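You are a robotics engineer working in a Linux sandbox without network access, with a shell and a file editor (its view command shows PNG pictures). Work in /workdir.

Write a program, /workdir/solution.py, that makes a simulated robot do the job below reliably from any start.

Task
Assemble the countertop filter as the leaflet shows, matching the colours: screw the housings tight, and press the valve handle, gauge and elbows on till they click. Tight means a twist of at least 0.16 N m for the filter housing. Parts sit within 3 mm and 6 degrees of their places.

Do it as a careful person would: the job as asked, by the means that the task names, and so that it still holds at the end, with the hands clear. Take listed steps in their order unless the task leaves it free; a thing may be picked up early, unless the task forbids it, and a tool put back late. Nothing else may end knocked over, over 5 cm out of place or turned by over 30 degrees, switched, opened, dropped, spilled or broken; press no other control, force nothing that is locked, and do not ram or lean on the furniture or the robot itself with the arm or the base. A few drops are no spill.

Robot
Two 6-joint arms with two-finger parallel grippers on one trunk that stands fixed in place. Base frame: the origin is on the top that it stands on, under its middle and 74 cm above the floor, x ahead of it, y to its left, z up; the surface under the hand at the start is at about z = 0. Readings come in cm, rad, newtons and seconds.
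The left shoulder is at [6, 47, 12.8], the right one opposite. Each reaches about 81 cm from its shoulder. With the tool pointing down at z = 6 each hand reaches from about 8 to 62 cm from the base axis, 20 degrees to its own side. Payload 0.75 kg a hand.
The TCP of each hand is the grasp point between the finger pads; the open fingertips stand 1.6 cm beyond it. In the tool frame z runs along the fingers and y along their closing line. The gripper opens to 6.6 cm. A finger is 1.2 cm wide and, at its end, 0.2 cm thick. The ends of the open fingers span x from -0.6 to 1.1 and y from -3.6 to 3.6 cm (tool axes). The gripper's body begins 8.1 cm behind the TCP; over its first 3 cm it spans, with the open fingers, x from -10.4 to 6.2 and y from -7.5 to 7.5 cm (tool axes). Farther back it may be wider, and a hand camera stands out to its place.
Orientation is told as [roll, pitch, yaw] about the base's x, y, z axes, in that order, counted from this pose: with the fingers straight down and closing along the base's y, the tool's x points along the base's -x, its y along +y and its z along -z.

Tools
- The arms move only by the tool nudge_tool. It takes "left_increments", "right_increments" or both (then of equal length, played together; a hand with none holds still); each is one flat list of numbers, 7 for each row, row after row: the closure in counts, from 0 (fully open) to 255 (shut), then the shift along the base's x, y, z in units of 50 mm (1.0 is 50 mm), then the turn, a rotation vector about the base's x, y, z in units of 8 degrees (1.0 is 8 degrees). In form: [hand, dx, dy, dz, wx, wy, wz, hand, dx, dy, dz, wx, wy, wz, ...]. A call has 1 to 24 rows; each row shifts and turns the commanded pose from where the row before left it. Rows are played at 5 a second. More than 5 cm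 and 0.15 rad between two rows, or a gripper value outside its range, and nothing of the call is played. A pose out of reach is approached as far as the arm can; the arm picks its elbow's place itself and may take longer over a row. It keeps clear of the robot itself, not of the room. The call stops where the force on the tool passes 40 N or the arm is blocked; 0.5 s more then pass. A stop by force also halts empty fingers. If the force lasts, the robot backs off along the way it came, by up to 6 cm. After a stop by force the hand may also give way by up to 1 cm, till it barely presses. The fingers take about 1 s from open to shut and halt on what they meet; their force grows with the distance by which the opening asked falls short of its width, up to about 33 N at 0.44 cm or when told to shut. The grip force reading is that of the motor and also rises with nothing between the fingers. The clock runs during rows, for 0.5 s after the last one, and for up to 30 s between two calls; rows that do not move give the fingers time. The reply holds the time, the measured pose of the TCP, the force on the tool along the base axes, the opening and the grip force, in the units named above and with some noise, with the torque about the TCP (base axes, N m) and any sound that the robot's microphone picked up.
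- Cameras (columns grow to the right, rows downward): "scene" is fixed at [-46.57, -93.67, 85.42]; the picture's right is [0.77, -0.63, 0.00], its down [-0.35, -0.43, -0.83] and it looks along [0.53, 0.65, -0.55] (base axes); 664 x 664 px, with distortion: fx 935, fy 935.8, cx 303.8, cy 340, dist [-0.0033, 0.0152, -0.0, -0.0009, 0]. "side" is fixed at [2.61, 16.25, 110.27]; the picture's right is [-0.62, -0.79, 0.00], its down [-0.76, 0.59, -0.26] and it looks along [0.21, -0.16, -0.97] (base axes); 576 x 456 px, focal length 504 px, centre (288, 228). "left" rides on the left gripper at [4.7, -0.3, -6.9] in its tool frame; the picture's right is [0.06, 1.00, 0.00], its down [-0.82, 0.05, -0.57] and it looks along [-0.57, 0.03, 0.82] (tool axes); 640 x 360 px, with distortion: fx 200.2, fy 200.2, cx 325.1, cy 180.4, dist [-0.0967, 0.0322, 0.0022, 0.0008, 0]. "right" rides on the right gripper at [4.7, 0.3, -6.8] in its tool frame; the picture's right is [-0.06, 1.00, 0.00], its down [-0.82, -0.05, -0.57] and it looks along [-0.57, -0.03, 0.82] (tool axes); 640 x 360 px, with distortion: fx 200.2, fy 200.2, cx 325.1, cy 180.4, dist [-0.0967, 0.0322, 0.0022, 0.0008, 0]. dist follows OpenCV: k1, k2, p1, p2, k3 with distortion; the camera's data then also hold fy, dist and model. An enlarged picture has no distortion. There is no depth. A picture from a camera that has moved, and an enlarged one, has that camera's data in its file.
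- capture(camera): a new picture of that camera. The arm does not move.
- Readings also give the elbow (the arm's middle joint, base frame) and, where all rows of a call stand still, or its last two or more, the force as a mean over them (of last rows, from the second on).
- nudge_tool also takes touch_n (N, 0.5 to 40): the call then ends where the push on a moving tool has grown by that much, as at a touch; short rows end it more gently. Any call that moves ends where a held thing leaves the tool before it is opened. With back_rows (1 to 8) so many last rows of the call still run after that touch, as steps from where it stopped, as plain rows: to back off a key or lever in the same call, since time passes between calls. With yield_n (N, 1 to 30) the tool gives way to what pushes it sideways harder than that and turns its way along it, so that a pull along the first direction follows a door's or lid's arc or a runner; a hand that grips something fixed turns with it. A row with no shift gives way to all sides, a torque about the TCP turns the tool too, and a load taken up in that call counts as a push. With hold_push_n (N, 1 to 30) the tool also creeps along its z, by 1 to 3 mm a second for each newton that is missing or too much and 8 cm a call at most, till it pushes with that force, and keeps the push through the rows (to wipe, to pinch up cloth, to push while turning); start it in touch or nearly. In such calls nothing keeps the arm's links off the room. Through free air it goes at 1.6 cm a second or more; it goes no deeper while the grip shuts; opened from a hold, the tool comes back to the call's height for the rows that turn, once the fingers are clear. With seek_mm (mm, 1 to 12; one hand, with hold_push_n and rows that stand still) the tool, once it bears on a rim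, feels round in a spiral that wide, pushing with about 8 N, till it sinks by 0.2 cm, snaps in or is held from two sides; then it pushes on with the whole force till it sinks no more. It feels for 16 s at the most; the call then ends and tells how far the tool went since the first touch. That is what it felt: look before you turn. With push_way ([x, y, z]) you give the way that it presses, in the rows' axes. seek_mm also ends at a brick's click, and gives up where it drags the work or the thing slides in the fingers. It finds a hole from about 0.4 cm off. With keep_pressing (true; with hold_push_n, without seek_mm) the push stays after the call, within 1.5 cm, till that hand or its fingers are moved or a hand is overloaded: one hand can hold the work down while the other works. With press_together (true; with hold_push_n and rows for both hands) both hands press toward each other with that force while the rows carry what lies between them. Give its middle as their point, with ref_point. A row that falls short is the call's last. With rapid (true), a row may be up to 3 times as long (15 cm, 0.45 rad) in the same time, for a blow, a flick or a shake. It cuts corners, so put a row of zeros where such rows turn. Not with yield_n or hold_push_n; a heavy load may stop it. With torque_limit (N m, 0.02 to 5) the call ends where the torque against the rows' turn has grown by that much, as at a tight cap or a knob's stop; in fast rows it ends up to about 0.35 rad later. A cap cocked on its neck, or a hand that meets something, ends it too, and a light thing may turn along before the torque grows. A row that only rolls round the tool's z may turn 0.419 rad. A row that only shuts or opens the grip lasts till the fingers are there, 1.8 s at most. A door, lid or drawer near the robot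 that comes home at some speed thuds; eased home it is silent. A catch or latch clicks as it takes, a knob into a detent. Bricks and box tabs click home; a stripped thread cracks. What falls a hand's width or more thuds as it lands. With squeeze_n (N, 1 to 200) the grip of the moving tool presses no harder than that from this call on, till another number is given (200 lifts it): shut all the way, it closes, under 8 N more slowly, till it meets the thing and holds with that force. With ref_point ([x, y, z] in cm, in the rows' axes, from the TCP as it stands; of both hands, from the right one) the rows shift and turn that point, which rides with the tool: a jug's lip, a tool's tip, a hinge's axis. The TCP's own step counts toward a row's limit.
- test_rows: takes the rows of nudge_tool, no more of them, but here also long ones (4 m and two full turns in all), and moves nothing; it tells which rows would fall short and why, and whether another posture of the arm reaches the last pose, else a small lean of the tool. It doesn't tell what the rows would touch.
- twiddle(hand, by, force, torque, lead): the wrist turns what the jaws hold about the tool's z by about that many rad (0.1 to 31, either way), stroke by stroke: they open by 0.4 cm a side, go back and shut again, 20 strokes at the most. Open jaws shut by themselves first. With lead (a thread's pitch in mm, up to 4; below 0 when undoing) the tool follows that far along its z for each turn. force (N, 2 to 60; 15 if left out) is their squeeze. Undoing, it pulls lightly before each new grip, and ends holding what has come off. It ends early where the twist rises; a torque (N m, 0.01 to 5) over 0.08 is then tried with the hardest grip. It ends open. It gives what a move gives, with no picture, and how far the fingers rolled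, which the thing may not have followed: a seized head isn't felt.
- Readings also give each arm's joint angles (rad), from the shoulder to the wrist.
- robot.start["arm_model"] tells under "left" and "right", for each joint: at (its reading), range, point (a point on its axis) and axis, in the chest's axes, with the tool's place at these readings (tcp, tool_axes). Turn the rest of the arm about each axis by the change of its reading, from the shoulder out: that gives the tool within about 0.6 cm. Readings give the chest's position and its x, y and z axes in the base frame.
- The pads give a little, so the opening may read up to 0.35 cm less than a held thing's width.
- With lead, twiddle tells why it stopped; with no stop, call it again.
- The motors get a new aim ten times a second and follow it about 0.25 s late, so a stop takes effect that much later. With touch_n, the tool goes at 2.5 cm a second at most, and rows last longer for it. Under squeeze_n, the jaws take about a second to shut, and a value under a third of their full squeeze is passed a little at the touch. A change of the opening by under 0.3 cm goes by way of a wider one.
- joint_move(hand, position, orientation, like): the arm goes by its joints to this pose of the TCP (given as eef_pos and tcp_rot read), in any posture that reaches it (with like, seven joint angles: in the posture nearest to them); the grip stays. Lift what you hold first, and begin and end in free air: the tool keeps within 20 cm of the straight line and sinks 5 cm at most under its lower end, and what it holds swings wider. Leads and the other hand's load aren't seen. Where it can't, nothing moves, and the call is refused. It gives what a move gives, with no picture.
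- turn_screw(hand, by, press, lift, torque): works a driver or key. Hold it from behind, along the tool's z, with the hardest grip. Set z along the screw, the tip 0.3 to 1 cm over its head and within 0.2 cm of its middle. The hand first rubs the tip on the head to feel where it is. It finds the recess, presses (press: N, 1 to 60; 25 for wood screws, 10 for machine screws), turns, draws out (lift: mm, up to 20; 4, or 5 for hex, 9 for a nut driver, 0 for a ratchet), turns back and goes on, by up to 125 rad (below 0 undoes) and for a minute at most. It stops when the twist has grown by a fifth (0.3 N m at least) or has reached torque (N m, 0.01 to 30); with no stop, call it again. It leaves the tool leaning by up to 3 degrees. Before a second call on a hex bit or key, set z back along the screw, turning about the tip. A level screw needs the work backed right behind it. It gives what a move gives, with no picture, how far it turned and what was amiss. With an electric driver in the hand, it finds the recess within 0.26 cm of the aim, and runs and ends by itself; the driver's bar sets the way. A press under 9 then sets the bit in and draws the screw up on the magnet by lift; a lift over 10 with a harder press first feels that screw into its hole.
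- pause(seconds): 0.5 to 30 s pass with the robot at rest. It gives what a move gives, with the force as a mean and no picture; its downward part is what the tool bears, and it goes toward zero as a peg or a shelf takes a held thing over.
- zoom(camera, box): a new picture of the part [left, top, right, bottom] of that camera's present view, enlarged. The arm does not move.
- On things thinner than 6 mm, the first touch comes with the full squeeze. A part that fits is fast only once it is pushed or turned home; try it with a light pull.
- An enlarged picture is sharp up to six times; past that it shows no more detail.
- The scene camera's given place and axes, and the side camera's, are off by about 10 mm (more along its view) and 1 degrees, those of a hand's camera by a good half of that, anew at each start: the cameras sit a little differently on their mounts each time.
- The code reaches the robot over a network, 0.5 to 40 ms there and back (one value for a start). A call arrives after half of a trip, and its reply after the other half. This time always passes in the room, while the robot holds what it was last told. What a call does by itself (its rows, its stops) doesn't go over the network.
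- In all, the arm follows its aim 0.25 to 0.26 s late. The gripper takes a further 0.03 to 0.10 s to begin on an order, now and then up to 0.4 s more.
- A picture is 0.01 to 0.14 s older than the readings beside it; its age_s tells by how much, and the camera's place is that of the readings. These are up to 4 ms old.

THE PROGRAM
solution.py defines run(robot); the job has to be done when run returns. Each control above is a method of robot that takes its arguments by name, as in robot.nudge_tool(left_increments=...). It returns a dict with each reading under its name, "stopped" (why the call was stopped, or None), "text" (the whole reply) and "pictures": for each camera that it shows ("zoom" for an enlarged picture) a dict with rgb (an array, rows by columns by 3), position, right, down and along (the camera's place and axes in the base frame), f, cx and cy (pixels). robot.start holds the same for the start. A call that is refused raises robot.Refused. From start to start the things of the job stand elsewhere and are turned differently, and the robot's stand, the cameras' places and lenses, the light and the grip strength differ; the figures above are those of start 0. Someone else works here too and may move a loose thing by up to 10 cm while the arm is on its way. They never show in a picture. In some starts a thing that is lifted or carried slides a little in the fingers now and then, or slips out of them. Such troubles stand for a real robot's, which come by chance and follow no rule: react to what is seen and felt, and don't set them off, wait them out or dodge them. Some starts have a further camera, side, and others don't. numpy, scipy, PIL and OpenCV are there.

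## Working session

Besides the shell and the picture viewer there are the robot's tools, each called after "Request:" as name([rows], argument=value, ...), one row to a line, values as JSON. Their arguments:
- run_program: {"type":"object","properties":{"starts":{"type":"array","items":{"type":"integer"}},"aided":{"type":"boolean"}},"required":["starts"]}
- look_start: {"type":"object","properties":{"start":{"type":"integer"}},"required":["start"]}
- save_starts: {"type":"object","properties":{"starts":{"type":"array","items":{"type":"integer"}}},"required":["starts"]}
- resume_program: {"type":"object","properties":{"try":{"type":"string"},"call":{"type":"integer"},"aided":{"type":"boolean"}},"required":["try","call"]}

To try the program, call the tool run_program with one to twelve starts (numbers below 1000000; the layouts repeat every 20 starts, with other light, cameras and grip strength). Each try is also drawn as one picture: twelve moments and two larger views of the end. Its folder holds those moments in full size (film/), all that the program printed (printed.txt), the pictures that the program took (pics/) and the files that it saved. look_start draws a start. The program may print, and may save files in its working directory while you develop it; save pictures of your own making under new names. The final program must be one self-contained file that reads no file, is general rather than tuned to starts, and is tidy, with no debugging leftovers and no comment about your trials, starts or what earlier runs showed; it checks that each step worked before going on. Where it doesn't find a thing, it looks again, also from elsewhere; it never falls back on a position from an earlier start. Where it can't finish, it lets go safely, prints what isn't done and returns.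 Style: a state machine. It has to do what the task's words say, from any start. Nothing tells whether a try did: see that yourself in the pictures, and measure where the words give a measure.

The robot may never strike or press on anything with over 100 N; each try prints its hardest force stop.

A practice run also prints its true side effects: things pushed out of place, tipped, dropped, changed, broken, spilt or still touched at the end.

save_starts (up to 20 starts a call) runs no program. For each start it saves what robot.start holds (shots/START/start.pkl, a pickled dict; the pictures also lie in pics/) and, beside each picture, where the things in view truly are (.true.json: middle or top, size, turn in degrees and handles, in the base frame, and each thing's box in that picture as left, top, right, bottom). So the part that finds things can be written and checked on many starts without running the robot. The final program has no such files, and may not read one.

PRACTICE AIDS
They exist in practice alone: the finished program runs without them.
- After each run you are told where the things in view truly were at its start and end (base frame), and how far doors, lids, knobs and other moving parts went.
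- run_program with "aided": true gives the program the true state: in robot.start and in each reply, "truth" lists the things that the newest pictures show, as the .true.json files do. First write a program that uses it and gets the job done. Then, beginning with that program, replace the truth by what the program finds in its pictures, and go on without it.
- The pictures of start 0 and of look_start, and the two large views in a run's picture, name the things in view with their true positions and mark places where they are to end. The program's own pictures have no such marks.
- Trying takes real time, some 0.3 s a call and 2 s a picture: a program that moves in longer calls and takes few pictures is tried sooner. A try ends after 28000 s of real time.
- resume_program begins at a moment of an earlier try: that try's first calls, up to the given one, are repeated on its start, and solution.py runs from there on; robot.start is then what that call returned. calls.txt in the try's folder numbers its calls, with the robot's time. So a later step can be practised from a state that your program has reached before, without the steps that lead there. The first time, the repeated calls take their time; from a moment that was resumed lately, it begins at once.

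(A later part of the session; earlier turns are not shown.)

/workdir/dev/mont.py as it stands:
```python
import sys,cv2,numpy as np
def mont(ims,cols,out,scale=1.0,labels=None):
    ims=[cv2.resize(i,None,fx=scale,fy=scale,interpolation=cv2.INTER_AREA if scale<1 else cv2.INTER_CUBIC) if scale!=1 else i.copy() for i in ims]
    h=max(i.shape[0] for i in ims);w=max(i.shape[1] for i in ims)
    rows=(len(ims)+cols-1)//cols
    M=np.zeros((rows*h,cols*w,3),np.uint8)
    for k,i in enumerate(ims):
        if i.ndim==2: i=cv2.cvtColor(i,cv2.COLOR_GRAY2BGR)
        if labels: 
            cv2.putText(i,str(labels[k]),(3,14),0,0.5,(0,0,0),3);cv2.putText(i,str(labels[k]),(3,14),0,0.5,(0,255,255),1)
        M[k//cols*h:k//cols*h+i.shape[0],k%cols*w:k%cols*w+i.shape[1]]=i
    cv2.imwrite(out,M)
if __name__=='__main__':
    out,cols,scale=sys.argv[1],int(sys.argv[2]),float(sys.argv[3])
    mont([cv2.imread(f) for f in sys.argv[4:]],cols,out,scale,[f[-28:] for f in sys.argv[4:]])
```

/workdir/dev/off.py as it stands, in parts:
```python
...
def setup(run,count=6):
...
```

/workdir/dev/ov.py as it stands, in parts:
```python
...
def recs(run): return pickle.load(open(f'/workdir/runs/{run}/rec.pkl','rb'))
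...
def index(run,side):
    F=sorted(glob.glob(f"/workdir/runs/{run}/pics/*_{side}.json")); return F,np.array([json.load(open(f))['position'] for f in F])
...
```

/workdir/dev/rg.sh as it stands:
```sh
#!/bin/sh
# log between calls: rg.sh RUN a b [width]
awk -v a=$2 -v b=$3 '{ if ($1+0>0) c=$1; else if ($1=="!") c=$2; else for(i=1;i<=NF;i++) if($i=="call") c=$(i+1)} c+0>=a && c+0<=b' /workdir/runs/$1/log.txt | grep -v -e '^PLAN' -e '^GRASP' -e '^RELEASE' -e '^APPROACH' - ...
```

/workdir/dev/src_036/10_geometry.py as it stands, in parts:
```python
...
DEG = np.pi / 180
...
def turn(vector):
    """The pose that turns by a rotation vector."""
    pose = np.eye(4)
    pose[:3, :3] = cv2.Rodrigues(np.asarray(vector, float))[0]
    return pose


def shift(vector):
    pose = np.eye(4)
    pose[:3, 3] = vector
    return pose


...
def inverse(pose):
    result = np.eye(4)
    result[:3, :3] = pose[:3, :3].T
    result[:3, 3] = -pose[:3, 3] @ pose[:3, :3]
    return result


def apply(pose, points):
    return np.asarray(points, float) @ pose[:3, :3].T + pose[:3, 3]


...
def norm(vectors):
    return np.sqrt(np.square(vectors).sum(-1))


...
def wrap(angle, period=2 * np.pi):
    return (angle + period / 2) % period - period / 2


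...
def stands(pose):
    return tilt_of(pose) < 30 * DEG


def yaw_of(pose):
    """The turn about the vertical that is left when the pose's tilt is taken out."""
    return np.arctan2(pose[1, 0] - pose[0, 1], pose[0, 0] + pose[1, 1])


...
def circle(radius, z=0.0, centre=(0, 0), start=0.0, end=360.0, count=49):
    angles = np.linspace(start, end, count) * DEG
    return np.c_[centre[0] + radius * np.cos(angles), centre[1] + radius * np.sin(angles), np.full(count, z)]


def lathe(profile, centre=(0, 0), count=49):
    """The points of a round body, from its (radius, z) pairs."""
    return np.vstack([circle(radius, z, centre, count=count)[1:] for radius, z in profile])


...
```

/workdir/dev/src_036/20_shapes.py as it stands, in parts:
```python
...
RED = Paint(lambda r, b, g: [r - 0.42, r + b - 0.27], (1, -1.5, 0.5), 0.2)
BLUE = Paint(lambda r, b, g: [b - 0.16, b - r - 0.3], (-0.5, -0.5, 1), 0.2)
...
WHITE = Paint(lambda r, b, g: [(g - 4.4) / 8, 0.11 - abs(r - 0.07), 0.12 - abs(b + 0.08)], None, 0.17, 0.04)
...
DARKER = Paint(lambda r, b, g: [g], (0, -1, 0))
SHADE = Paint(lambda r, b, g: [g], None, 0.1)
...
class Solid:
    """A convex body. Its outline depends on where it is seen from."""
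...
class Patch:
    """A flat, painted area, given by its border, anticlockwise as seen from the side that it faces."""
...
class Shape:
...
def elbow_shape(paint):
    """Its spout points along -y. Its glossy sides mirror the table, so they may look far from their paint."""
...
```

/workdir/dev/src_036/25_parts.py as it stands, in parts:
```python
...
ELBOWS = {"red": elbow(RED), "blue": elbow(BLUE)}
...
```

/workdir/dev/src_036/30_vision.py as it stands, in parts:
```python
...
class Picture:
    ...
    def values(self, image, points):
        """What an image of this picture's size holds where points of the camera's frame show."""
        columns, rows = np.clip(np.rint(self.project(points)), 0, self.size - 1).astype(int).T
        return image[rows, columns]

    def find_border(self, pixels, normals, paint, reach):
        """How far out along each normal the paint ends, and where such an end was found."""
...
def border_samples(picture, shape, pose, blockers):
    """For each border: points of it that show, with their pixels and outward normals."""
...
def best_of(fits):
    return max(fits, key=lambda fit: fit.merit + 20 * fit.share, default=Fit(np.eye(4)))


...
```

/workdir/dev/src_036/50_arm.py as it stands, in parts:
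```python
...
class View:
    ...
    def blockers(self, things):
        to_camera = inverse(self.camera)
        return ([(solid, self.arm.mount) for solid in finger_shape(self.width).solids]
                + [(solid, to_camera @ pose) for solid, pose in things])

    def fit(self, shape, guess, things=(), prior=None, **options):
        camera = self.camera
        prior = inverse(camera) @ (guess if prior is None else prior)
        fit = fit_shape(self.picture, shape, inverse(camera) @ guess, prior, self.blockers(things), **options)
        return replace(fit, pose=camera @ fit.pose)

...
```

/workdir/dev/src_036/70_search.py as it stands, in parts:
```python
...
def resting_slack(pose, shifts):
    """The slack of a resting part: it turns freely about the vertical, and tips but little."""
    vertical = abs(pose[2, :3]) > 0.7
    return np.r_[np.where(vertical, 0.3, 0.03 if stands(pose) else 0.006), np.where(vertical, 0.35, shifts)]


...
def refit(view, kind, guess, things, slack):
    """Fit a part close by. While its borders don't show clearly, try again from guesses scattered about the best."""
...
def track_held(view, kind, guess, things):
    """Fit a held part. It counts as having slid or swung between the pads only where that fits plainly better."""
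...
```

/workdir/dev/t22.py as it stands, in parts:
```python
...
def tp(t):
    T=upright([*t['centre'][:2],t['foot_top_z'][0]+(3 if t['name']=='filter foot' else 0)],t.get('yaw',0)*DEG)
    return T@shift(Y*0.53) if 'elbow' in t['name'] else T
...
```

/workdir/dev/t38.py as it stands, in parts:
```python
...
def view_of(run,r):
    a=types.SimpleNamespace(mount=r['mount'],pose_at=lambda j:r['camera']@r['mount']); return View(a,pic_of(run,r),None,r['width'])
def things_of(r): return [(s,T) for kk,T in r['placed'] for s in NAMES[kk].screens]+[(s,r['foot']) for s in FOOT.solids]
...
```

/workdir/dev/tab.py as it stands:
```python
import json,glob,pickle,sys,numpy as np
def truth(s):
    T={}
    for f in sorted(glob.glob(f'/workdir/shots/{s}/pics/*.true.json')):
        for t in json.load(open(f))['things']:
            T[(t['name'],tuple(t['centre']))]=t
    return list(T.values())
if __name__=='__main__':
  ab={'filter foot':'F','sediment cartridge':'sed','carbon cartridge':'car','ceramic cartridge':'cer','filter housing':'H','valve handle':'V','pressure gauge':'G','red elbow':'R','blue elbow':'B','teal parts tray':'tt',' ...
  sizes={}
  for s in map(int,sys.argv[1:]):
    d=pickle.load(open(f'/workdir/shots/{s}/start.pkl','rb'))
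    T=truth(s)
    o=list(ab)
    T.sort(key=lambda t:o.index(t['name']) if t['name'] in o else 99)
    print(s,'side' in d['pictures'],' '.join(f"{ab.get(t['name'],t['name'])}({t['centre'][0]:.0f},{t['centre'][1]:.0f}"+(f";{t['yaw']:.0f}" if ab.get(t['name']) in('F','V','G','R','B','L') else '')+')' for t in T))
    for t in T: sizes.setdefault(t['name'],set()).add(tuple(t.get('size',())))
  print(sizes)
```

View /workdir/v/a.png

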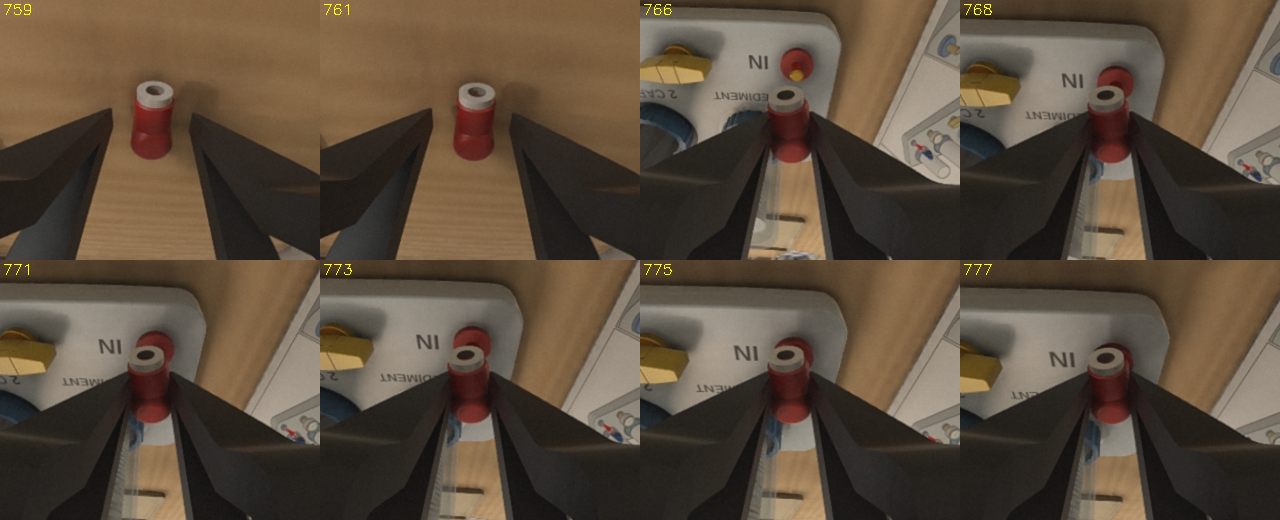

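```bash
cd /workdir/dev; cat lib.py | head -40; cat t37.py; cat > t46.py <<'E'
from off import *
run='037_start102'
n,arms,views=setup(run)
a=arms[0]
print(a.mount.round(3))
E
python3 t46.py; cat ../runs/037_start102/pics/782_left.json; ls ../runs/037_start102/pics | head -20
```

```text
import glob,json,pickle,sys,os,time
import numpy as np
np.set_printoptions(precision=3,suppress=True,linewidth=220)
for _f in sorted(glob.glob('/workdir/src/*.py')): exec(compile(open(_f).read(),_f,'exec'))
sys.path.insert(0,'/workdir/dev')
from mont import mont
def load(f):
    j=json.load(open(f[:-4]+'.json')); j['rgb']=cv2.imread(f)[...,::-1]; p=Picture(j); p.raw=j['rgb']; return p
def draw(pic,items,im=None,sc=1):
    if im is None: im=cv2.resize(np.ascontiguousarray(np.uint8(np.clip(pic.rgb,0,255))[...,::-1]),None,fx=sc,fy=sc,interpolation=cv2.INTER_CUBIC)
    for shape,pose,bl in items:
        for border,points,px,n in border_samples(pic,shape,pose,bl):
            o,ok=pic.find_border(px,n,border.paint,3)
            for u,k in zip((px+0.5)*sc-0.5,ok&(abs(o)<1.3)): im[int(round(u[1])),int(round(u[0]))]=(0,255,0) if k else (255,0,255)
    return im
def eul(T): return Rotation.from_matrix(T[:3,:3]).as_euler('xyz',degrees=True)
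def p6(T): return np.r_[T[:3,3],rotation_vector(T)/DEG]
import re,sys,glob,numpy as np,collections
np.set_printoptions(precision=2,suppress=True)
D=collections.defaultdict(list)
for pat in sys.argv[1:]:
  for f in sorted(glob.glob(f'/workdir/runs/{pat}/log.txt')):
    job=None
    for l in open(f):
        m=re.match(r'(AIM|INSERT) (.*) call',l)
        if m: job=m.group(2); job='housing' if job.startswith('hous') else job
        m=re.match(r'\s+(\d+) sight \[(.*?)\].* sh (\S+) .*TRUE \[(.*?)\]',l)
        if m and job:
            e=np.array(m.group(2).split(),float)-np.array(m.group(4).split(),float); D[job].append((np.hypot(*e[:2]),e[2],float(m.group(3)),f.split('/')[3],m.group(1)))
for k,v in D.items():
    e=np.array([x[0] for x in v]); z=np.array([x[1] for x in v]); s=np.array([x[2] for x in v])
    print(k,len(v),'xy',np.percentile(e,[50,90,99]),'z',np.percentile(z,[1,50,99]),'sh',np.percentile(s,[1,10,50]),'|',*[f'{r}:{n}' for r,n in collections.Counter(x[3] for x in v if x[0]>0.25).items()])
[[ 0.06   0.998 -0.001 -0.185]
 [-0.815  0.048 -0.577  0.318]
 [-0.576  0.036  0.817  8.055]
 [ 0.     0.     0.     1.   ]]
{"position": [43.0, 9.03, 16.37], "right": [0.9964, 0.085, 0.0089], "down": [0.0505, -0.6694, 0.7412], "along": [0.069, -0.738, -0.6713], "f": 200.2, "cx": 325.1, "cy": 180.4, "fy": 200.2, "dist": [-0.0967, 0.0322, 0.0022, 0.0008, 0], "model": "radial", "age_s": 0.043}000_left.json
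000_left.png
000_right.json
000_right.png
000_scene.json
000_scene.png
000_side.json
000_side.png
001_left.json
001_left.png
004_right.json
004_right.png
010_left.json
010_left.png
012_left.json
012_left.png
015_left.json
015_left.png
017_left.json
017_left.png
```

Request:
save_starts(starts=[101,102])

```text
shots/101: start.pkl, pics/000_scene.true.json, pics/000_right.true.json, pics/000_left.true.json, pics/000_side.true.json
shots/102: start.pkl, pics/000_scene.true.json, pics/000_right.true.json, pics/000_left.true.json, pics/000_side.true.json
```

```bash
cd /workdir/dev; cat > t47.py <<'E'
import re,sys,glob,numpy as np,collections
np.set_printoptions(precision=1,suppress=True)
D=collections.defaultdict(list)
for pat in sys.argv[1:]:
  for f in sorted(glob.glob(f'/workdir/runs/{pat}/log.txt')):
    job=None
    for l in open(f):
        m=re.match(r'([A-Z_]+) (.*) call',l)
        if m: job=m.group(2)
        m=re.match(r'\s+(\d+) (sight|seated) \[(.*?)\].* yaw (\S+) sh (\S+) .*TRUE \[(.*?)\] yaw (\S+)',l)
        if m and 'cartridge' not in job:
            w=lambda a:(a+90)%180-90
            D[job,m.group(2)].append((w(float(m.group(4))-float(m.group(7))),w(float(m.group(7))),f.split('/')[3],m.group(1)))
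for k,v in sorted(D.items()):
    e=np.array([x[0] for x in v]); t=np.array([x[1] for x in v])
    print(k,len(v),'err',np.percentile(e,[0,2,16,50,84,98,100]),'true',np.percentile(abs(t),[50,90,98,100]),*[f'{x[2]}:{x[3]}' for x in sorted(v,key=lambda x:-abs(x[0]))[:3]])
E
python3 t47.py '03*'; cat t38.py | head -40; du -sh ../runs; df -h /workdir | tail -1
```

```text
('blue elbow', 'seated') 40 err [-2.5 -1.9 -0.8  0.   0.5  1.3  1.7] true [0.  1.1 2.2 3. ] 036_start44:674 035_start25:606 035_start48:609
('blue elbow', 'sight') 249 err [-1.9 -1.3 -0.3  0.1  0.9  2.1  3.5] true [0. 1. 2. 7.] 035_start52:744 035_start52:746 035_start48:576
('gauge', 'seated') 30 err [-0.7 -0.6 -0.4  0.1  0.4  0.9  1. ] true [0. 1. 1. 1.] 035_start21:432 035_start59:408 035_start29:447
('gauge', 'sight') 192 err [-6.3 -1.  -0.3  0.   0.3  1.   1.2] true [0. 1. 1. 6.] 036_start51:416 035_start21:427 035_start21:447
('red elbow', 'seated') 44 err [-11.1  -2.8  -1.   -0.2   0.6  20.3  83. ] true [ 0.   1.7 21.1 83. ] 036_start22:503 036_start41:547 035_start21:486
('red elbow', 'sight') 287 err [-2.2 -1.3 -1.  -0.1  0.4  7.2 10.2] true [ 0.   1.   7.3 10. ] 035_start21:475 035_start21:477 035_start21:481
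('valve handle', 'seated') 30 err [-1.  -1.  -0.4 -0.1  0.3  0.7  0.8] true [0. 1. 1. 1.] 035_start25:392 036_start56:455 035_start59:357
('valve handle', 'sight') 232 err [-1.1 -1.  -0.3  0.1  1.   2.2  3.2] true [1. 1. 2. 2.] 035_start52:527 035_start52:517 035_start52:515
from t22 import *
import types,collections
def view_of(run,r):
    a=types.SimpleNamespace(mount=r['mount'],pose_at=lambda j:r['camera']@r['mount']); return View(a,pic_of(run,r),None,r['width'])
def things_of(r): return [(s,T) for kk,T in r['placed'] for s in NAMES[kk].screens]+[(s,r['foot']) for s in FOOT.solids]
DISC=Solid(lathe([(3.3,-0.2),(3.3,-0.1)],SOCKETS['carbon'],25),BLACK)
def sticky(view,kind,guess,things):
    stay=view.fit(kind.shape,guess,things,reach=0,slack=[0.001]*3+[0.005]*3); free=track_held(view,kind,guess,things)
    return replace(stay,pose=guess) if free.share<stay.share+0.06 else free
V={'old':lambda v,k,g,t,r:track_held(v,k,g,t),'disc':lambda v,k,g,t,r:track_held(v,k,g,t+[(DISC,r['foot'])]),'stick':lambda v,k,g,t,r:sticky(v,k,g,t),'both':lambda v,k,g,t,r:sticky(v,k,g,t+[(DISC,r['foot'])])}
if __name__=='__main__':
  key=sys.argv[1]; V={k:V[k] for k in sys.argv[2].split(',')}; D=collections.defaultdict(list)
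  for run in [os.path.basename(d) for p in sys.argv[3:] for d in sorted(glob.glob('/workdir/runs/'+p))]:
    H=None
    for r in recs(run):
        if key not in r['kind']: continue
        tool=r['camera']@r['mount']; k=NAMES[r['kind']]
        if r['what']=='held': H={n:inverse(tool)@r['part'] for n in V}
        if r['what']=='sight' and H and r['width']>0.5:
            v=view_of(run,r); F=[tp(t) for t in r['truth'] if t['name']=='filter foot']; P=[inverse(F[0])@tp(t) for t in r['truth'] if t['name']==r['kind'] and F]
            for n,f in V.items():
                fit=f(v,k,tool@H[n],things_of(r),r); H[n]=inverse(tool)@fit.pose
                if P: T=min(P,key=lambda T:norm(T[:2,3]-r['place'])); e=(inverse(r['foot'])@fit.pose-T)[:3,3]; D[r['kind'],n].append((norm(e[:2]),e[2],fit.share,run,r['n']))
  for k,v in sorted(D.items()):
    e,z,s=(np.array([x[i] for x in v]) for i in range(3))
    print(*k,len(v),'xy',np.percentile(e,[50,90,99]).round(2),'z',np.percentile(z,[1,50,99]).round(2),'sh',np.percentile(s,[1,10,50]).round(2),'|',*[f'{x[3][-4:]}:{x[4]}' for x in v if x[0]>0.25][:12])
4.5G	../runs
/dev/vda        252G  6.1G   76G   8% /
```

```bash
cd /workdir; python3 - <<'E'
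import cv2,numpy as np
ims=[]
for n in (761,764,777,782,802,807):
    im=cv2.imread(f'runs/037_start102/pics/{n}_left.png'); im=im[60:220,250:410] if n not in(782,807) else im[40:200,250:410]; im=cv2.resize(im,None,fx=2.6,fy=2.6,interpolation=cv2.INTER_CUBIC); cv2.putText(im,str(n),(2,14),0,.5,(0,255,255)); ims.append(im)
cv2.imwrite('v/a.png',np.vstack([np.hstack(ims[:3]),np.hstack(ims[3:])]))
E
```

```text
(no output)
```

View /workdir/v/a.png

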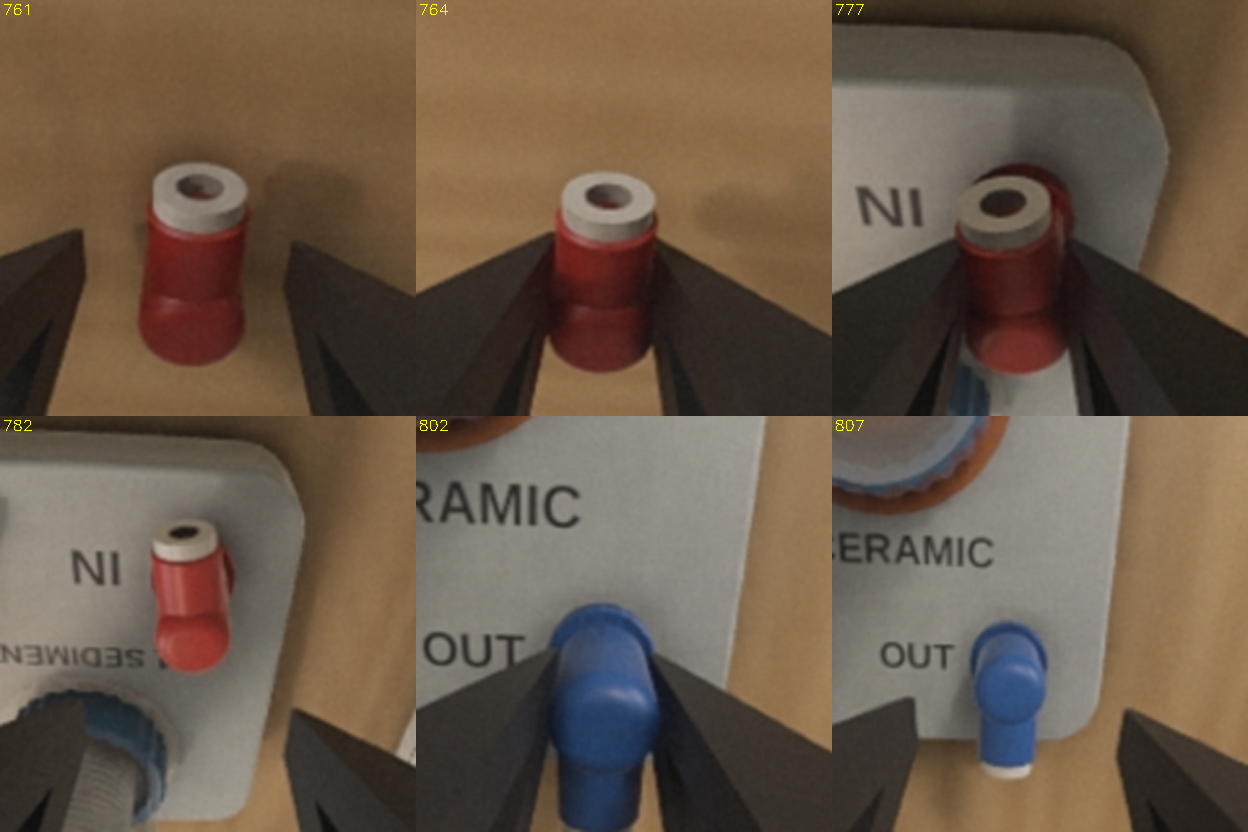

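```bash
cd /workdir/dev; cat ed.py; cat t22.py | head -20; cat > t48.py <<'E'
from t38 import *
def shape2(paint,rc=0.62,y0=1.9,y1=2.2,rh=0.3,w=1.0,wh=1.0,cp=None):
    s=elbow_shape(paint); barrel,spout=s.solids[:2]; sideways = shift(Z * 2.22) @ turn(X * np.pi / 2)
    collet=Solid(apply(sideways, lathe([(rc, y0), (rc, y1)], count=33)),cp or replace(WHITE,leeway=0.1),w)
    hole=Patch(apply(sideways,circle(rh,y1)),DARKER,wh)
    return Shape([barrel,spout,collet],[barrel,spout,collet,hole])
def truerel(r):
    F=[tp(t) for t in r['truth'] if t['name']=='filter foot']; P=[inverse(F[0])@tp(t) for t in r['truth'] if t['name']==r['kind'] and F]
    return P[0] if P else None
if __name__=='__main__':
  # border offsets of the collet in fits by the old shape
  ims=[]; O=collections.defaultdict(list)
  for run in [os.path.basename(d) for p in sys.argv[1:] for d in sorted(glob.glob('/workdir/runs/'+p))]:
    for r in recs(run):
        if 'elbow' not in r['kind'] or r['what']!='part' or not stands(r['part']): continue
        v=view_of(run,r); sh=shape2(RED if 'red' in r['kind'] else BLUE); c=inverse(r['camera'])
        f=v.fit(sh,r['part'],things_of(r),reach=0.1,slack=resting_slack(r['part'],1))
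        for b,pts,px,n in border_samples(v.picture,sh,c@f.pose,v.blockers(things_of(r))):
            o,ok=v.picture.find_border(px,n,b.paint,3); sc=apply(c@f.pose,pts)[:,2]/200; i=sh.borders.index(b)
            for p,oo,k,s in zip(pts,o,ok,sc): O[i,(round(p[1],2) if round(p[1],2) in(-1.9,-2.2) else 0) if i in(1,2) else 0].append(oo*s if k else np.nan)
  for k,v in sorted(O.items()): v=np.array(v); print(k,len(v),np.isnan(v).mean().round(2),np.nanpercentile(v,[16,50,84]))
E
python3 t48.py '035*'
```

```text
def sub(f,a,b,count=1):
    import glob
    f=glob.glob(f'/workdir/src/{f}*')[0] if '/' not in f else f
    s=open(f).read()
    assert s.count(a)>=1,(f,a[:60],'missing')
    assert count!=1 or s.count(a)==1,(f,a[:60],s.count(a))
    open(f,'w').write(s.replace(a,b))
def span(f,a,b,new):
    import glob
    f=glob.glob(f'/workdir/src/{f}*')[0] if '/' not in f else f
    s=open(f).read(); i=s.index(a); j=s.index(b,i) if b else len(s)
    open(f,'w').write(s[:i]+new+s[j:])
from ov import *
def tp(t):
    T=upright([*t['centre'][:2],t['foot_top_z'][0]+(3 if t['name']=='filter foot' else 0)],t.get('yaw',0)*DEG)
    return T@shift(Y*0.53) if 'elbow' in t['name'] else T
if __name__=='__main__':
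  run=sys.argv[1]; R=recs(run); ims=[]
  for r in R:
    if r['kind']!='filter housing': continue
    p=pic_of(run,r); c=inverse(r['camera']); k=HOUSING
    bl=[(s,r['mount']) for s in finger_shape(r['width']).solids]+[(s,c@T) for kk,T in r['placed'] for s in NAMES[kk].screens]+[(s,c@r['foot']) for s in FOOT.solids]
    g=c@r['part']; g[:3,3]*=0.97
    f=fit_shape(p,k.shape,g,g,bl,0.25,[0.05]*3+[0.3]*3); T=r['camera']@f.pose
    if r['what'] in('sight','check'):
        F=[tp(t) for t in r['truth'] if t['name']=='filter foot'][0]
        P=min([inverse(F)@tp(t) for t in r['truth'] if t['name']=='filter housing'],key=lambda T:norm(T[:2,3]-r['place']))
        E=inverse(r['foot'])@T; print(r['n'],r['what'],(E-P)[:3,3],(E[:2,2]/DEG).round(1),round(f.share,2),(inverse(r['mount'])@f.pose)[:3,3])
    else: print(r['n'],r['what'],T[:3,3],(T[:2,2]/DEG).round(1),round(f.share,2),(inverse(r['mount'])@f.pose)[:3,3])
    if r['n'] in map(int,sys.argv[2:]):
        uv=p.project(apply(f.pose,k.shape.points)); m=(uv.min(0)+uv.max(0))/2; h=np.ptp(uv,axis=0).max()/2+8
        ims.append(cv2.resize(cv2.getRectSubPix(draw(p,[(k.shape,f.pose,bl)],sc=3),(int(6*h),int(6*h)),tuple(map(float,3*m))),(500,500)))
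(0, 0) 15727 0.04 [-0.015  0.001  0.014]
(1, np.float64(-1.9)) 5539 0.06 [-0.02  -0.007  0.002]
(1, 0) 7625 0.02 [-0.02  -0.006  0.003]
(2, np.float64(-2.2)) 7173 0.1 [-0.001  0.029  0.055]
(2, np.float64(-1.9)) 2708 0.04 [-0.017  0.002  0.012]
(2, 0) 1437 0.19 [-0.016  0.007  0.032]
(3, 0) 2669 0.14 [-0.008  0.003  0.014]
```

```bash
cd /workdir/dev; cat > t49.py <<'E'
from t48 import *
def K(k,**o):
    paint=list(k.marks)[0]; return replace(k,shape=shape2(paint,**o))
VAR={'old':None,'a':dict(y1=2.24,rc=0.625),'b':dict(y1=2.24,rc=0.625,w=0.7,cp=SHADE)}
KK={(n,k):(k if o is None else K(k,**o)) for n,o in VAR.items() for k in ELBOWS.values()}
D=collections.defaultdict(list)
for run in [os.path.basename(d) for p in sys.argv[1:] for d in sorted(glob.glob('/workdir/runs/'+p))]:
    H=None
    for r in recs(run):
        if 'elbow' not in r['kind']: continue
        tool=r['camera']@r['mount']; k=NAMES[r['kind']]; v=view_of(run,r); T=truerel(r)
        if r['what']=='held': H={n:inverse(tool)@refit(v,KK[n,k],r['part'],things_of(r),[.02]*3+[.1]*3).pose for n in VAR}
        if T is None or norm(T[:2,3]-r['place'])>1.5: continue
        for n in VAR:
            if r['what']=='sight' and H and r['width']>0.5:
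                fit=track_held(v,KK[n,k],tool@H[n],things_of(r)); H[n]=inverse(tool)@fit.pose
            elif r['what']=='check':
                fit=best_of(v.fit(KK[n,k].shape,r['foot']@shift([*r['place'],h]),things_of(r),reach=0.2,slack=(0.02,0.02,0.1,0.1,0.1,0.4)) for h in np.linspace(.5,1.8,4))
            else: continue
            E=inverse(r['foot'])@fit.pose; e=(E-T)[:3,3]; D[r['kind'],r['what'],n].append((norm(e[:2]),e[2],fit.share,wrap(yaw_of(E)-yaw_of(T))/DEG,run,r['n']))
for k,v in sorted(D.items()):
    e,z,s,y=(np.array([x[i] for x in v]) for i in range(4))
    print(*k,len(v),'xy',np.percentile(e,[50,90,99]).round(2),'z',np.percentile(z,[2,50,98]).round(2),'sh',np.percentile(s,[1,10,50]).round(2),'yaw',np.percentile(abs(y),[50,90,98,100]).round(1),'|',*[f'{x[4][-4:]}:{x[5]}' for x in v if abs(x[3])>3][:6])
E
time python3 t49.py '035*' '036*'
```

```text
blue elbow check a 40 xy [0.05 0.11 0.12] z [-0.21 -0.14  0.02] sh [0.78 0.84 0.93] yaw [0.4 1.  1.2 1.4] |
blue elbow check b 40 xy [0.06 0.11 0.13] z [-0.22 -0.14  0.  ] sh [0.82 0.87 0.93] yaw [0.4 1.  1.1 1.3] |
blue elbow check old 40 xy [0.05 0.09 0.13] z [-0.23 -0.1   0.04] sh [0.78 0.8  0.93] yaw [0.5 1.4 1.9 2.5] |
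blue elbow sight a 248 xy [0.07 0.16 0.27] z [-0.3  -0.06  0.05] sh [0.72 0.77 0.86] yaw [0.3 1.2 1.7 3.1] | rt48:576
blue elbow sight b 248 xy [0.07 0.16 0.27] z [-0.3  -0.06  0.05] sh [0.71 0.77 0.87] yaw [0.3 1.1 1.7 3.1] | rt48:576
blue elbow sight old 248 xy [0.08 0.17 0.26] z [-0.31 -0.05  0.07] sh [0.67 0.72 0.82] yaw [0.3 1.4 2.  3.1] | rt48:576
red elbow check a 42 xy [0.09 0.13 0.17] z [-0.28 -0.12  0.09] sh [0.65 0.82 0.89] yaw [0.4 1.  2.8 8.6] | rt21:486
red elbow check b 42 xy [0.09 0.12 0.14] z [-0.3  -0.14  0.04] sh [0.74 0.84 0.93] yaw [0.6 1.2 2.8 8.1] | rt21:486
red elbow check old 42 xy [0.07 0.13 0.16] z [-0.34 -0.11  0.07] sh [0.76 0.83 0.89] yaw [ 0.4  1.3  3.1 10.1] | rt21:486
red elbow sight a 287 xy [0.09 0.18 0.65] z [-0.43 -0.06  0.07] sh [0.43 0.82 0.89] yaw [  0.4   0.9 172.8 173.3] | rt21:536 rt21:538 rt21:540 rt21:542 rt21:544 rt21:546
red elbow sight b 287 xy [0.09 0.18 0.66] z [-0.42 -0.06  0.07] sh [0.48 0.84 0.9 ] yaw [  0.4   1.  172.8 173.4] | rt21:536 rt21:538 rt21:540 rt21:542 rt21:544 rt21:546
red elbow sight old 287 xy [0.09 0.19 0.56] z [-0.52 -0.06  0.09] sh [0.52 0.72 0.88] yaw [  0.4   1.1 172.9 173.3] | rt21:473 rt21:475 rt21:477 rt21:479 rt21:481 rt21:536
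real	3m36.135s
user	3m33.263s
sys	0m2.265s
```

```bash
cd /workdir/dev; ./rg.sh 036_start40 246 325 140; ./rg.sh 036_start43 385 440 140; python3 ov.py 036_start40 263 268 036_start43 411 416
```

```text
 246 held w 5.3 dev [-0.01 0. 0.02][-0.2 -0.2 0.2] sh 0.85
 DROP [20.72 -5.07 22.49]
H-ceramic, aim: dropped
REVISIT H-ceramic call 251
 253 seated [-0. 0.02 0.01] tilt[0. -0.3] yaw 0.1 sh 0.23 foot 0.90/298 pad [-0.05 -0.04 15.26] TRUE [-8.75 0.01 0.] yaw 158.0
H-ceramic, check: the part doesn't show on its seat
SEARCH H-ceramic call 255
 identify [22.32 -17.86 4.65] -> [22.4 -18.07 4.54] tilt 180 sh 0.56 18s
 identify [33.91 -0.69 5.83] -> [33.79 -1.41 5.55] tilt 90 sh 0.25 16s
 identify [24.22 -25.22 4.77] -> [25.31 -25.58 2.73] tilt 90 sh 0.27 13s
 plan right w 5.4 lean 142 eff 31.8=5.8+6.9 from [22.4 -18.1 9.2] to [25.4 -26. 2.9]
 264 part [22.29 -17.52 9.13] tilt[-0. -0.1] yaw -153.5 sh 0.53 miss [-6.29 -0.17 9.] Fz 0
 266 part [22.33 -17.51 9.17] tilt[-0. -0.] yaw 152.5 sh 0.44 miss [-5.04 -0.02 6.42] Fz 2
 268 part [22.33 -17.51 9.17] tilt[-0. -0.] yaw 152.5 sh 0.27 miss [0.08 -0.12 -0.01] Fz 1
H-ceramic, grasp: the part isn't where it was
SURVEY H-ceramic call 270
 foot [29.5 -2.82 3.] tilt[0. 0.] yaw 176.3 leaflet [51.53 -8.2] spots 727 [-0.8 -0. -0.7 0.8 -0. 0.] [-0.8 -0.3 -0.1 1.2 1.9 0.5]
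 filtNone valv[6. -4.] pres[22. 21.] red [46. 39.] blue[16. 10.]
SEARCH H-ceramic call 292
 identify [22.3 -17.72 4.45] -> [22.3 -17.7 4.4] tilt 180 sh 0.47 18s
 identify [26.87 -12.88 3.14] -> [27.65 -11.37 3.05] tilt 90 sh 0.23 18s
 identify [22.31 -17.73 4.6] -> [22.31 -17.66 4.56] tilt 180 sh 0.57 13s
 identify [28.45 -13.58 3.13] -> [29.25 -14.81 3.3] tilt 90 sh 0.26 15s
 plan right w 5.4 lean 142 eff 31.7=5.7+6.9 from [22.3 -17.7 9.2] to [21.4 -22. 2.9]
 302 part [22.21 -17.78 9.16] tilt[0.1 -0.] yaw -29.3 sh 0.53 miss [-6.5 -0.08 8.8] Fz -0
 304 part [22.24 -17.74 9.24] tilt[0.1 0.] yaw 4.0 sh 0.41 miss [-4.78 -0.03 6.4] Fz 1
 306 part [22.24 -17.74 9.24] tilt[0.1 0.] yaw 4.0 sh 0.25 miss [0.01 -0.08 0.03] Fz 1
H-ceramic, grasp: the part isn't where it was
SEARCH H-ceramic call 308
 identify [22.32 -17.71 4.44] -> [22.32 -17.66 4.3] tilt 180 sh 0.48 14s
 identify [20.95 -11.39 3.] -> [19.27 -11.99 2.88] tilt 90 sh 0.23 13s
 identify [22.31 -17.74 4.62] -> [22.29 -17.69 4.59] tilt 180 sh 0.56 11s
 identify [28.46 -13.67 3.] -> [29.26 -14.68 3.2] tilt 90 sh 0.27 15s
 plan right w 5.4 lean 142 eff 31.6=5.7+6.9 from [22.3 -17.7 9.2] to [21.4 -22. 2.9]
 318 part [22.22 -17.72 9.12] tilt[0.1 -0.] yaw 32.3 sh 0.52 miss [-6.67 -0.21 8.86] Fz 2
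 320 part [22.22 -17.72 9.18] tilt[0.1 0.] yaw 63.8 sh 0.43 miss [-4.87 -0.06 6.38] Fz 1
 322 part [22.22 -17.72 9.18] tilt[0.1 0.] yaw 63.8 sh 0.22 miss [0. -0.04 -0.01] Fz 2
H-ceramic, grasp: the part isn't where it was
SEARCH H-ceramic call 324
 identify [22.31 -17.71 4.46] -> [22.35 -17.69 4.3] tilt 180 sh 0.46 19s
 identify [21.26 -11.31 3.09] -> [23.17 -9.19 3.13] tilt 90 sh 0.16 17s
 identify [22.29 -17.68 4.52] -> [22.28 -17.67 4.57] tilt 180 sh 0.56 14s
 identify [28.03 -12.33 3.12] -> [28.66 -13.61 3.23] tilt 90 sh 0.24 13s
 396 seated [0.02 0.06 -0.09] tilt[-0.2 -0.4] yaw 0.1 sh 0.79 foot 0.80/231 pad [-0.04 -0.27 12.43] TRUE [0.06 -0.08 0.] yaw 19.0
 plan right w 5.4 lean 142 eff 31.9=6.0+6.9 from [22.5 -1. 9.1] to [22. -16.7 2.9]
 399 part [22.49 -1.01 9.14] tilt[-0. -0.] yaw -37.9 sh 0.48 miss [-6.41 -0.15 8.78] Fz -1
H-ceramic, approach: the part isn't where it was
SEARCH H-ceramic call 401
 identify [22.35 -0.67 4.51] -> [22.32 -0.69 4.62] tilt 180 sh 0.46 22s
 identify [22.19 6.66 3.15] -> [21.51 6.72 3.21] tilt 90 sh 0.21 14s
 identify [22.44 -0.68 4.59] -> [22.37 -0.66 4.68] tilt 180 sh 0.50 13s
 identify [20.55 5.68 3.21] -> [22.38 6.9 3.34] tilt 90 sh 0.27 14s
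 plan left w 5.4 lean 142 eff 31.4=5.4+6.9 from [22.4 -0.7 9.3] to [16. 7.7 2.9]
 412 part [22.36 -1.05 9.01] tilt[0.1 0.1] yaw 44.0 sh 0.48 miss [-6.78 -0.13 9.22] Fz 0
 414 part [22.31 -1.07 9.1] tilt[0.1 0.1] yaw 48.1 sh 0.39 miss [-4.92 0.07 6.24] Fz 2
 416 part [22.31 -1.07 9.1] tilt[0.1 0.1] yaw 48.1 sh 0.17 miss [-0.02 0.01 -0.08] Fz 2
H-ceramic, grasp: the part isn't where it was
SEARCH H-ceramic call 418
 identify [22.36 -0.68 4.52] -> [22.35 -0.68 4.6] tilt 180 sh 0.46 16s
 identify [32.79 -5.24 5.88] -> [33.44 -4.96 6.] tilt 90 sh 0.21 22s
 identify [22.39 -0.7 4.62] -> [22.35 -0.7 4.65] tilt 180 sh 0.50 14s
 identify [23.59 6.12 3.15] -> [22.38 6.64 3.31] tilt 90 sh 0.31 15s
 plan right w 5.4 lean 142 eff 31.4=5.5+6.9 from [22.4 -0.7 9.3] to [22. -16.7 2.9]
 429 part [22.31 -0.94 9.22] tilt[-0. 0.] yaw 135.8 sh 0.46 miss [-6.48 0.16 8.85] Fz -0
 431 part [22.34 -0.88 9.31] tilt[-0. 0.] yaw 100.3 sh 0.43 miss [-4.75 -0.11 6.34] Fz 1
 433 part [22.34 -0.88 9.31] tilt[-0. 0.] yaw 100.3 sh 0.36 miss [0.06 -0.09 0.04] Fz 1
H-ceramic, grasp: the part isn't where it was
SURVEY H-ceramic call 435
 foot [37.04 -5.34 3.] tilt[0. 0.] yaw -78.7 leaflet [51.68 -17.97] spots 751 [0.6 -0.5 -0.1 -2.8 0.7 2.7] [-0.3 -0.1 -0.4 1.3 1.2 -1.6]
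 filtNone valv[14. -34.] pres[23. 39.] red [24. 19.] blue[47. 20.]
```

View /workdir/v/a.png

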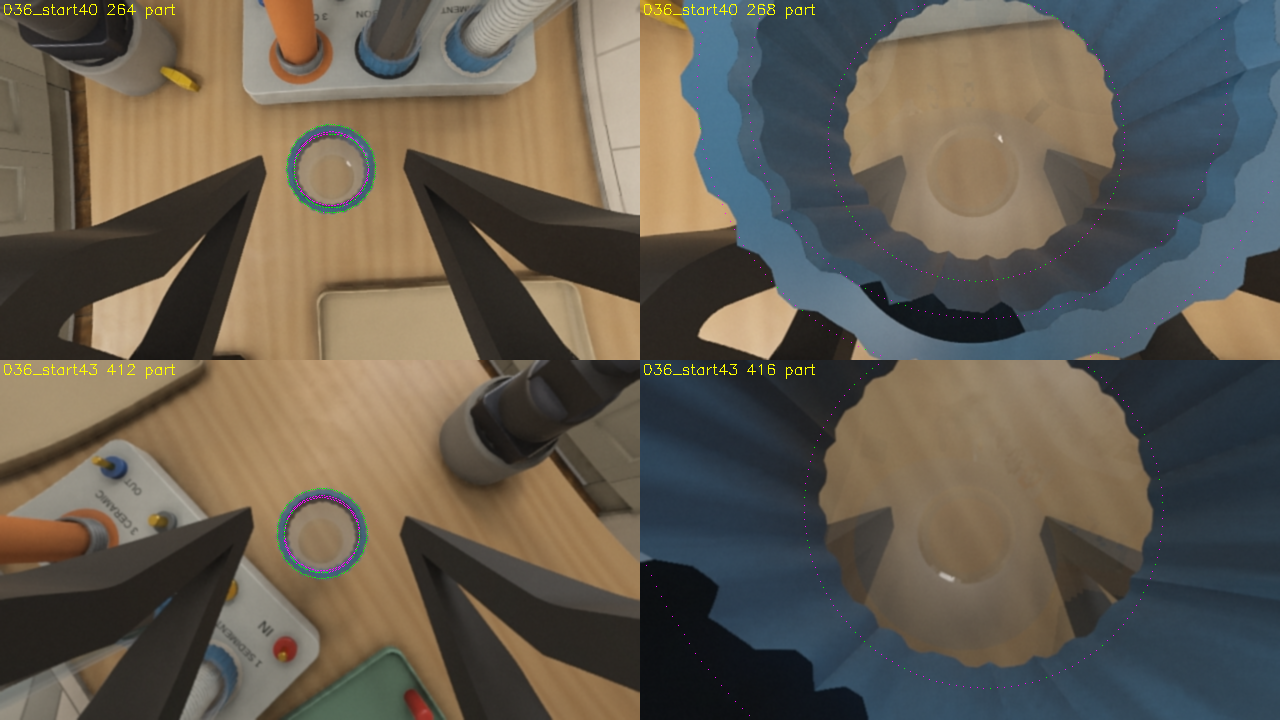

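```bash
cd /workdir/dev; ./rg.sh 036_start72 37 172 120 | grep -v -e '^ foot' -e SURVEY | tail -42; python3 ov.py 036_start72 76 147 167 171
```

```text
 identify [43. -61.01 2.13] -> [43.02 -60.94 2.73] tilt 90 sh 0.57 20s
 identify [38.8 -62.76 4.26] -> [38.88 -62.89 1.98] tilt 90 sh 0.48 22s
 identify [42.92 -62.49 2.02] -> [44.04 -62.91 2.04] tilt 90 sh 0.37 13s
 identify [39.04 -63.93 2.12] -> [40.24 -65.89 2.34] tilt 90 sh 0.43 18s
 identify [42.56 -61.66 1.87] -> [42.7 -61.62 1.78] tilt 90 sh 0.47 13s
 identify [38.18 -63.99 2.08] -> [40.18 -66.02 2.29] tilt 90 sh 0.43 11s
 identify [46.7 -63.8 1.9] -> [46.72 -63.63 2.03] tilt 90 sh 0.46 9s
 identify [45.13 -59.41 2.] -> [45.04 -59.3 1.99] tilt 90 sh 0.27 11s
 identify [44.25 -59.38 1.92] -> [44.29 -59.43 1.78] tilt 90 sh 0.35 17s
 identify [37.87 -63.98 1.99] -> [37.92 -63.92 1.98] tilt 90 sh 0.35 19s
 plan right w 3.5 lean 52 eff 10.5=3.6+6.9 from [39.6 -58.7 2.7] to [50. -56. 0.]
 124 part [39.6 -58.68 2.73] tilt[47.8 -31.6] yaw -33.5 sh 0.39 miss [-3.43 0.05 4.58] Fz 0
sediment cartridge, approach: the part isn't where it was
SEARCH sediment cartridge call 126
 identify [42.82 -61.25 2.12] -> [42.89 -61.22 1.99] tilt 90 sh 0.55 11s
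 identify [38.65 -63.2 2.03] -> [40.51 -65.05 1.78] tilt 90 sh 0.46 19s
 identify [43.19 -60.71 2.] -> [43.19 -60.74 2.21] tilt 90 sh 0.52 23s
 identify [46.23 -63.42 1.99] -> [45.86 -63.11 1.98] tilt 90 sh 0.56 15s
 identify [42.86 -62.43 1.98] -> [44.1 -64.65 2.03] tilt 90 sh 0.39 15s
 identify [39. -63.99 2.24] -> [40.3 -66.25 2.36] tilt 90 sh 0.47 14s
 identify [44.11 -59.25 1.96] -> [44.11 -59.04 4.05] tilt 3 sh 0.31 15s
 identify [37.89 -63.95 1.99] -> [37.95 -63.89 1.99] tilt 90 sh 0.35 19s
 identify [39.43 -62.38 4.41] -> [39.39 -62.31 4.74] tilt 1 sh 0.36 20s
 identify [46.87 -63.44 2.03] -> [44.62 -65.01 2.07] tilt 90 sh 0.27 13s
 identify [31.51 -48.79 4.32] -> [30.59 -48.99 4.8] tilt 1 sh 0.36 7s
 plan right w 3.5 lean 45 eff 10.3=5.1+5.1 from [48.2 -59.8 2.] to [52. -48. 0.]
 149 part [48.23 -59.77 1.99] tilt[-33.1 -46.7] yaw -125.3 sh 0.46 miss [-4.1 -0.27 4.09] Fz 1
sediment cartridge, approach: the part isn't where it was
SEARCH sediment cartridge call 151
 identify [39.85 -63.48 2.03] -> [39.96 -63.52 1.99] tilt 90 sh 0.47 21s
 identify [41.13 -59.64 2.06] -> [42.96 -61.16 2.18] tilt 90 sh 0.61 18s
 identify [43.76 -64.11 4.3] -> [45.74 -63.07 2.09] tilt 90 sh 0.50 10s
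 identify [42.9 -61.07 2.21] -> [42.92 -60.97 2.67] tilt 90 sh 0.57 16s
 identify [38.26 -64.11 4.4] -> [38.85 -62.89 1.73] tilt 90 sh 0.54 17s
 identify [48.57 -63.11 1.99] -> [49.04 -64.54 1.95] tilt 90 sh 0.31 13s
 plan right w 3.5 lean 45 eff 10.3=5.1+5.1 from [45.4 -57.9 2.2] to [50. -52. 0.]
 165 part [42.69 -58.22 2.11] tilt[-32.7 -47.] yaw -124.8 sh 0.49 miss [-5.42 -1.78 2.78] Fz -2
 plan right w 3.5 lean 45 eff 10.3=5.1+5.1 from [42.7 -58.2 2.1] to [50. -52. 0.]
 167 part [42.35 -58.32 1.94] tilt[-31.6 -47.8] yaw -123.5 sh 0.54 miss [-4.3 -0.11 4.01] Fz -2
 169 part [42.35 -58.32 1.94] tilt[-31.6 -47.8] yaw -123.5 sh 0.47 miss [-2.02 -0.1 2.11] Fz 2
sediment cartridge, grasp: the part isn't where it was
 sediNone carb[30. 40.] cera[34. 29.] filt[13. -21.] filt[33. -43.] filt[12. -8.] valv[23. -41.] pres[10. 20.] red [25. 
```

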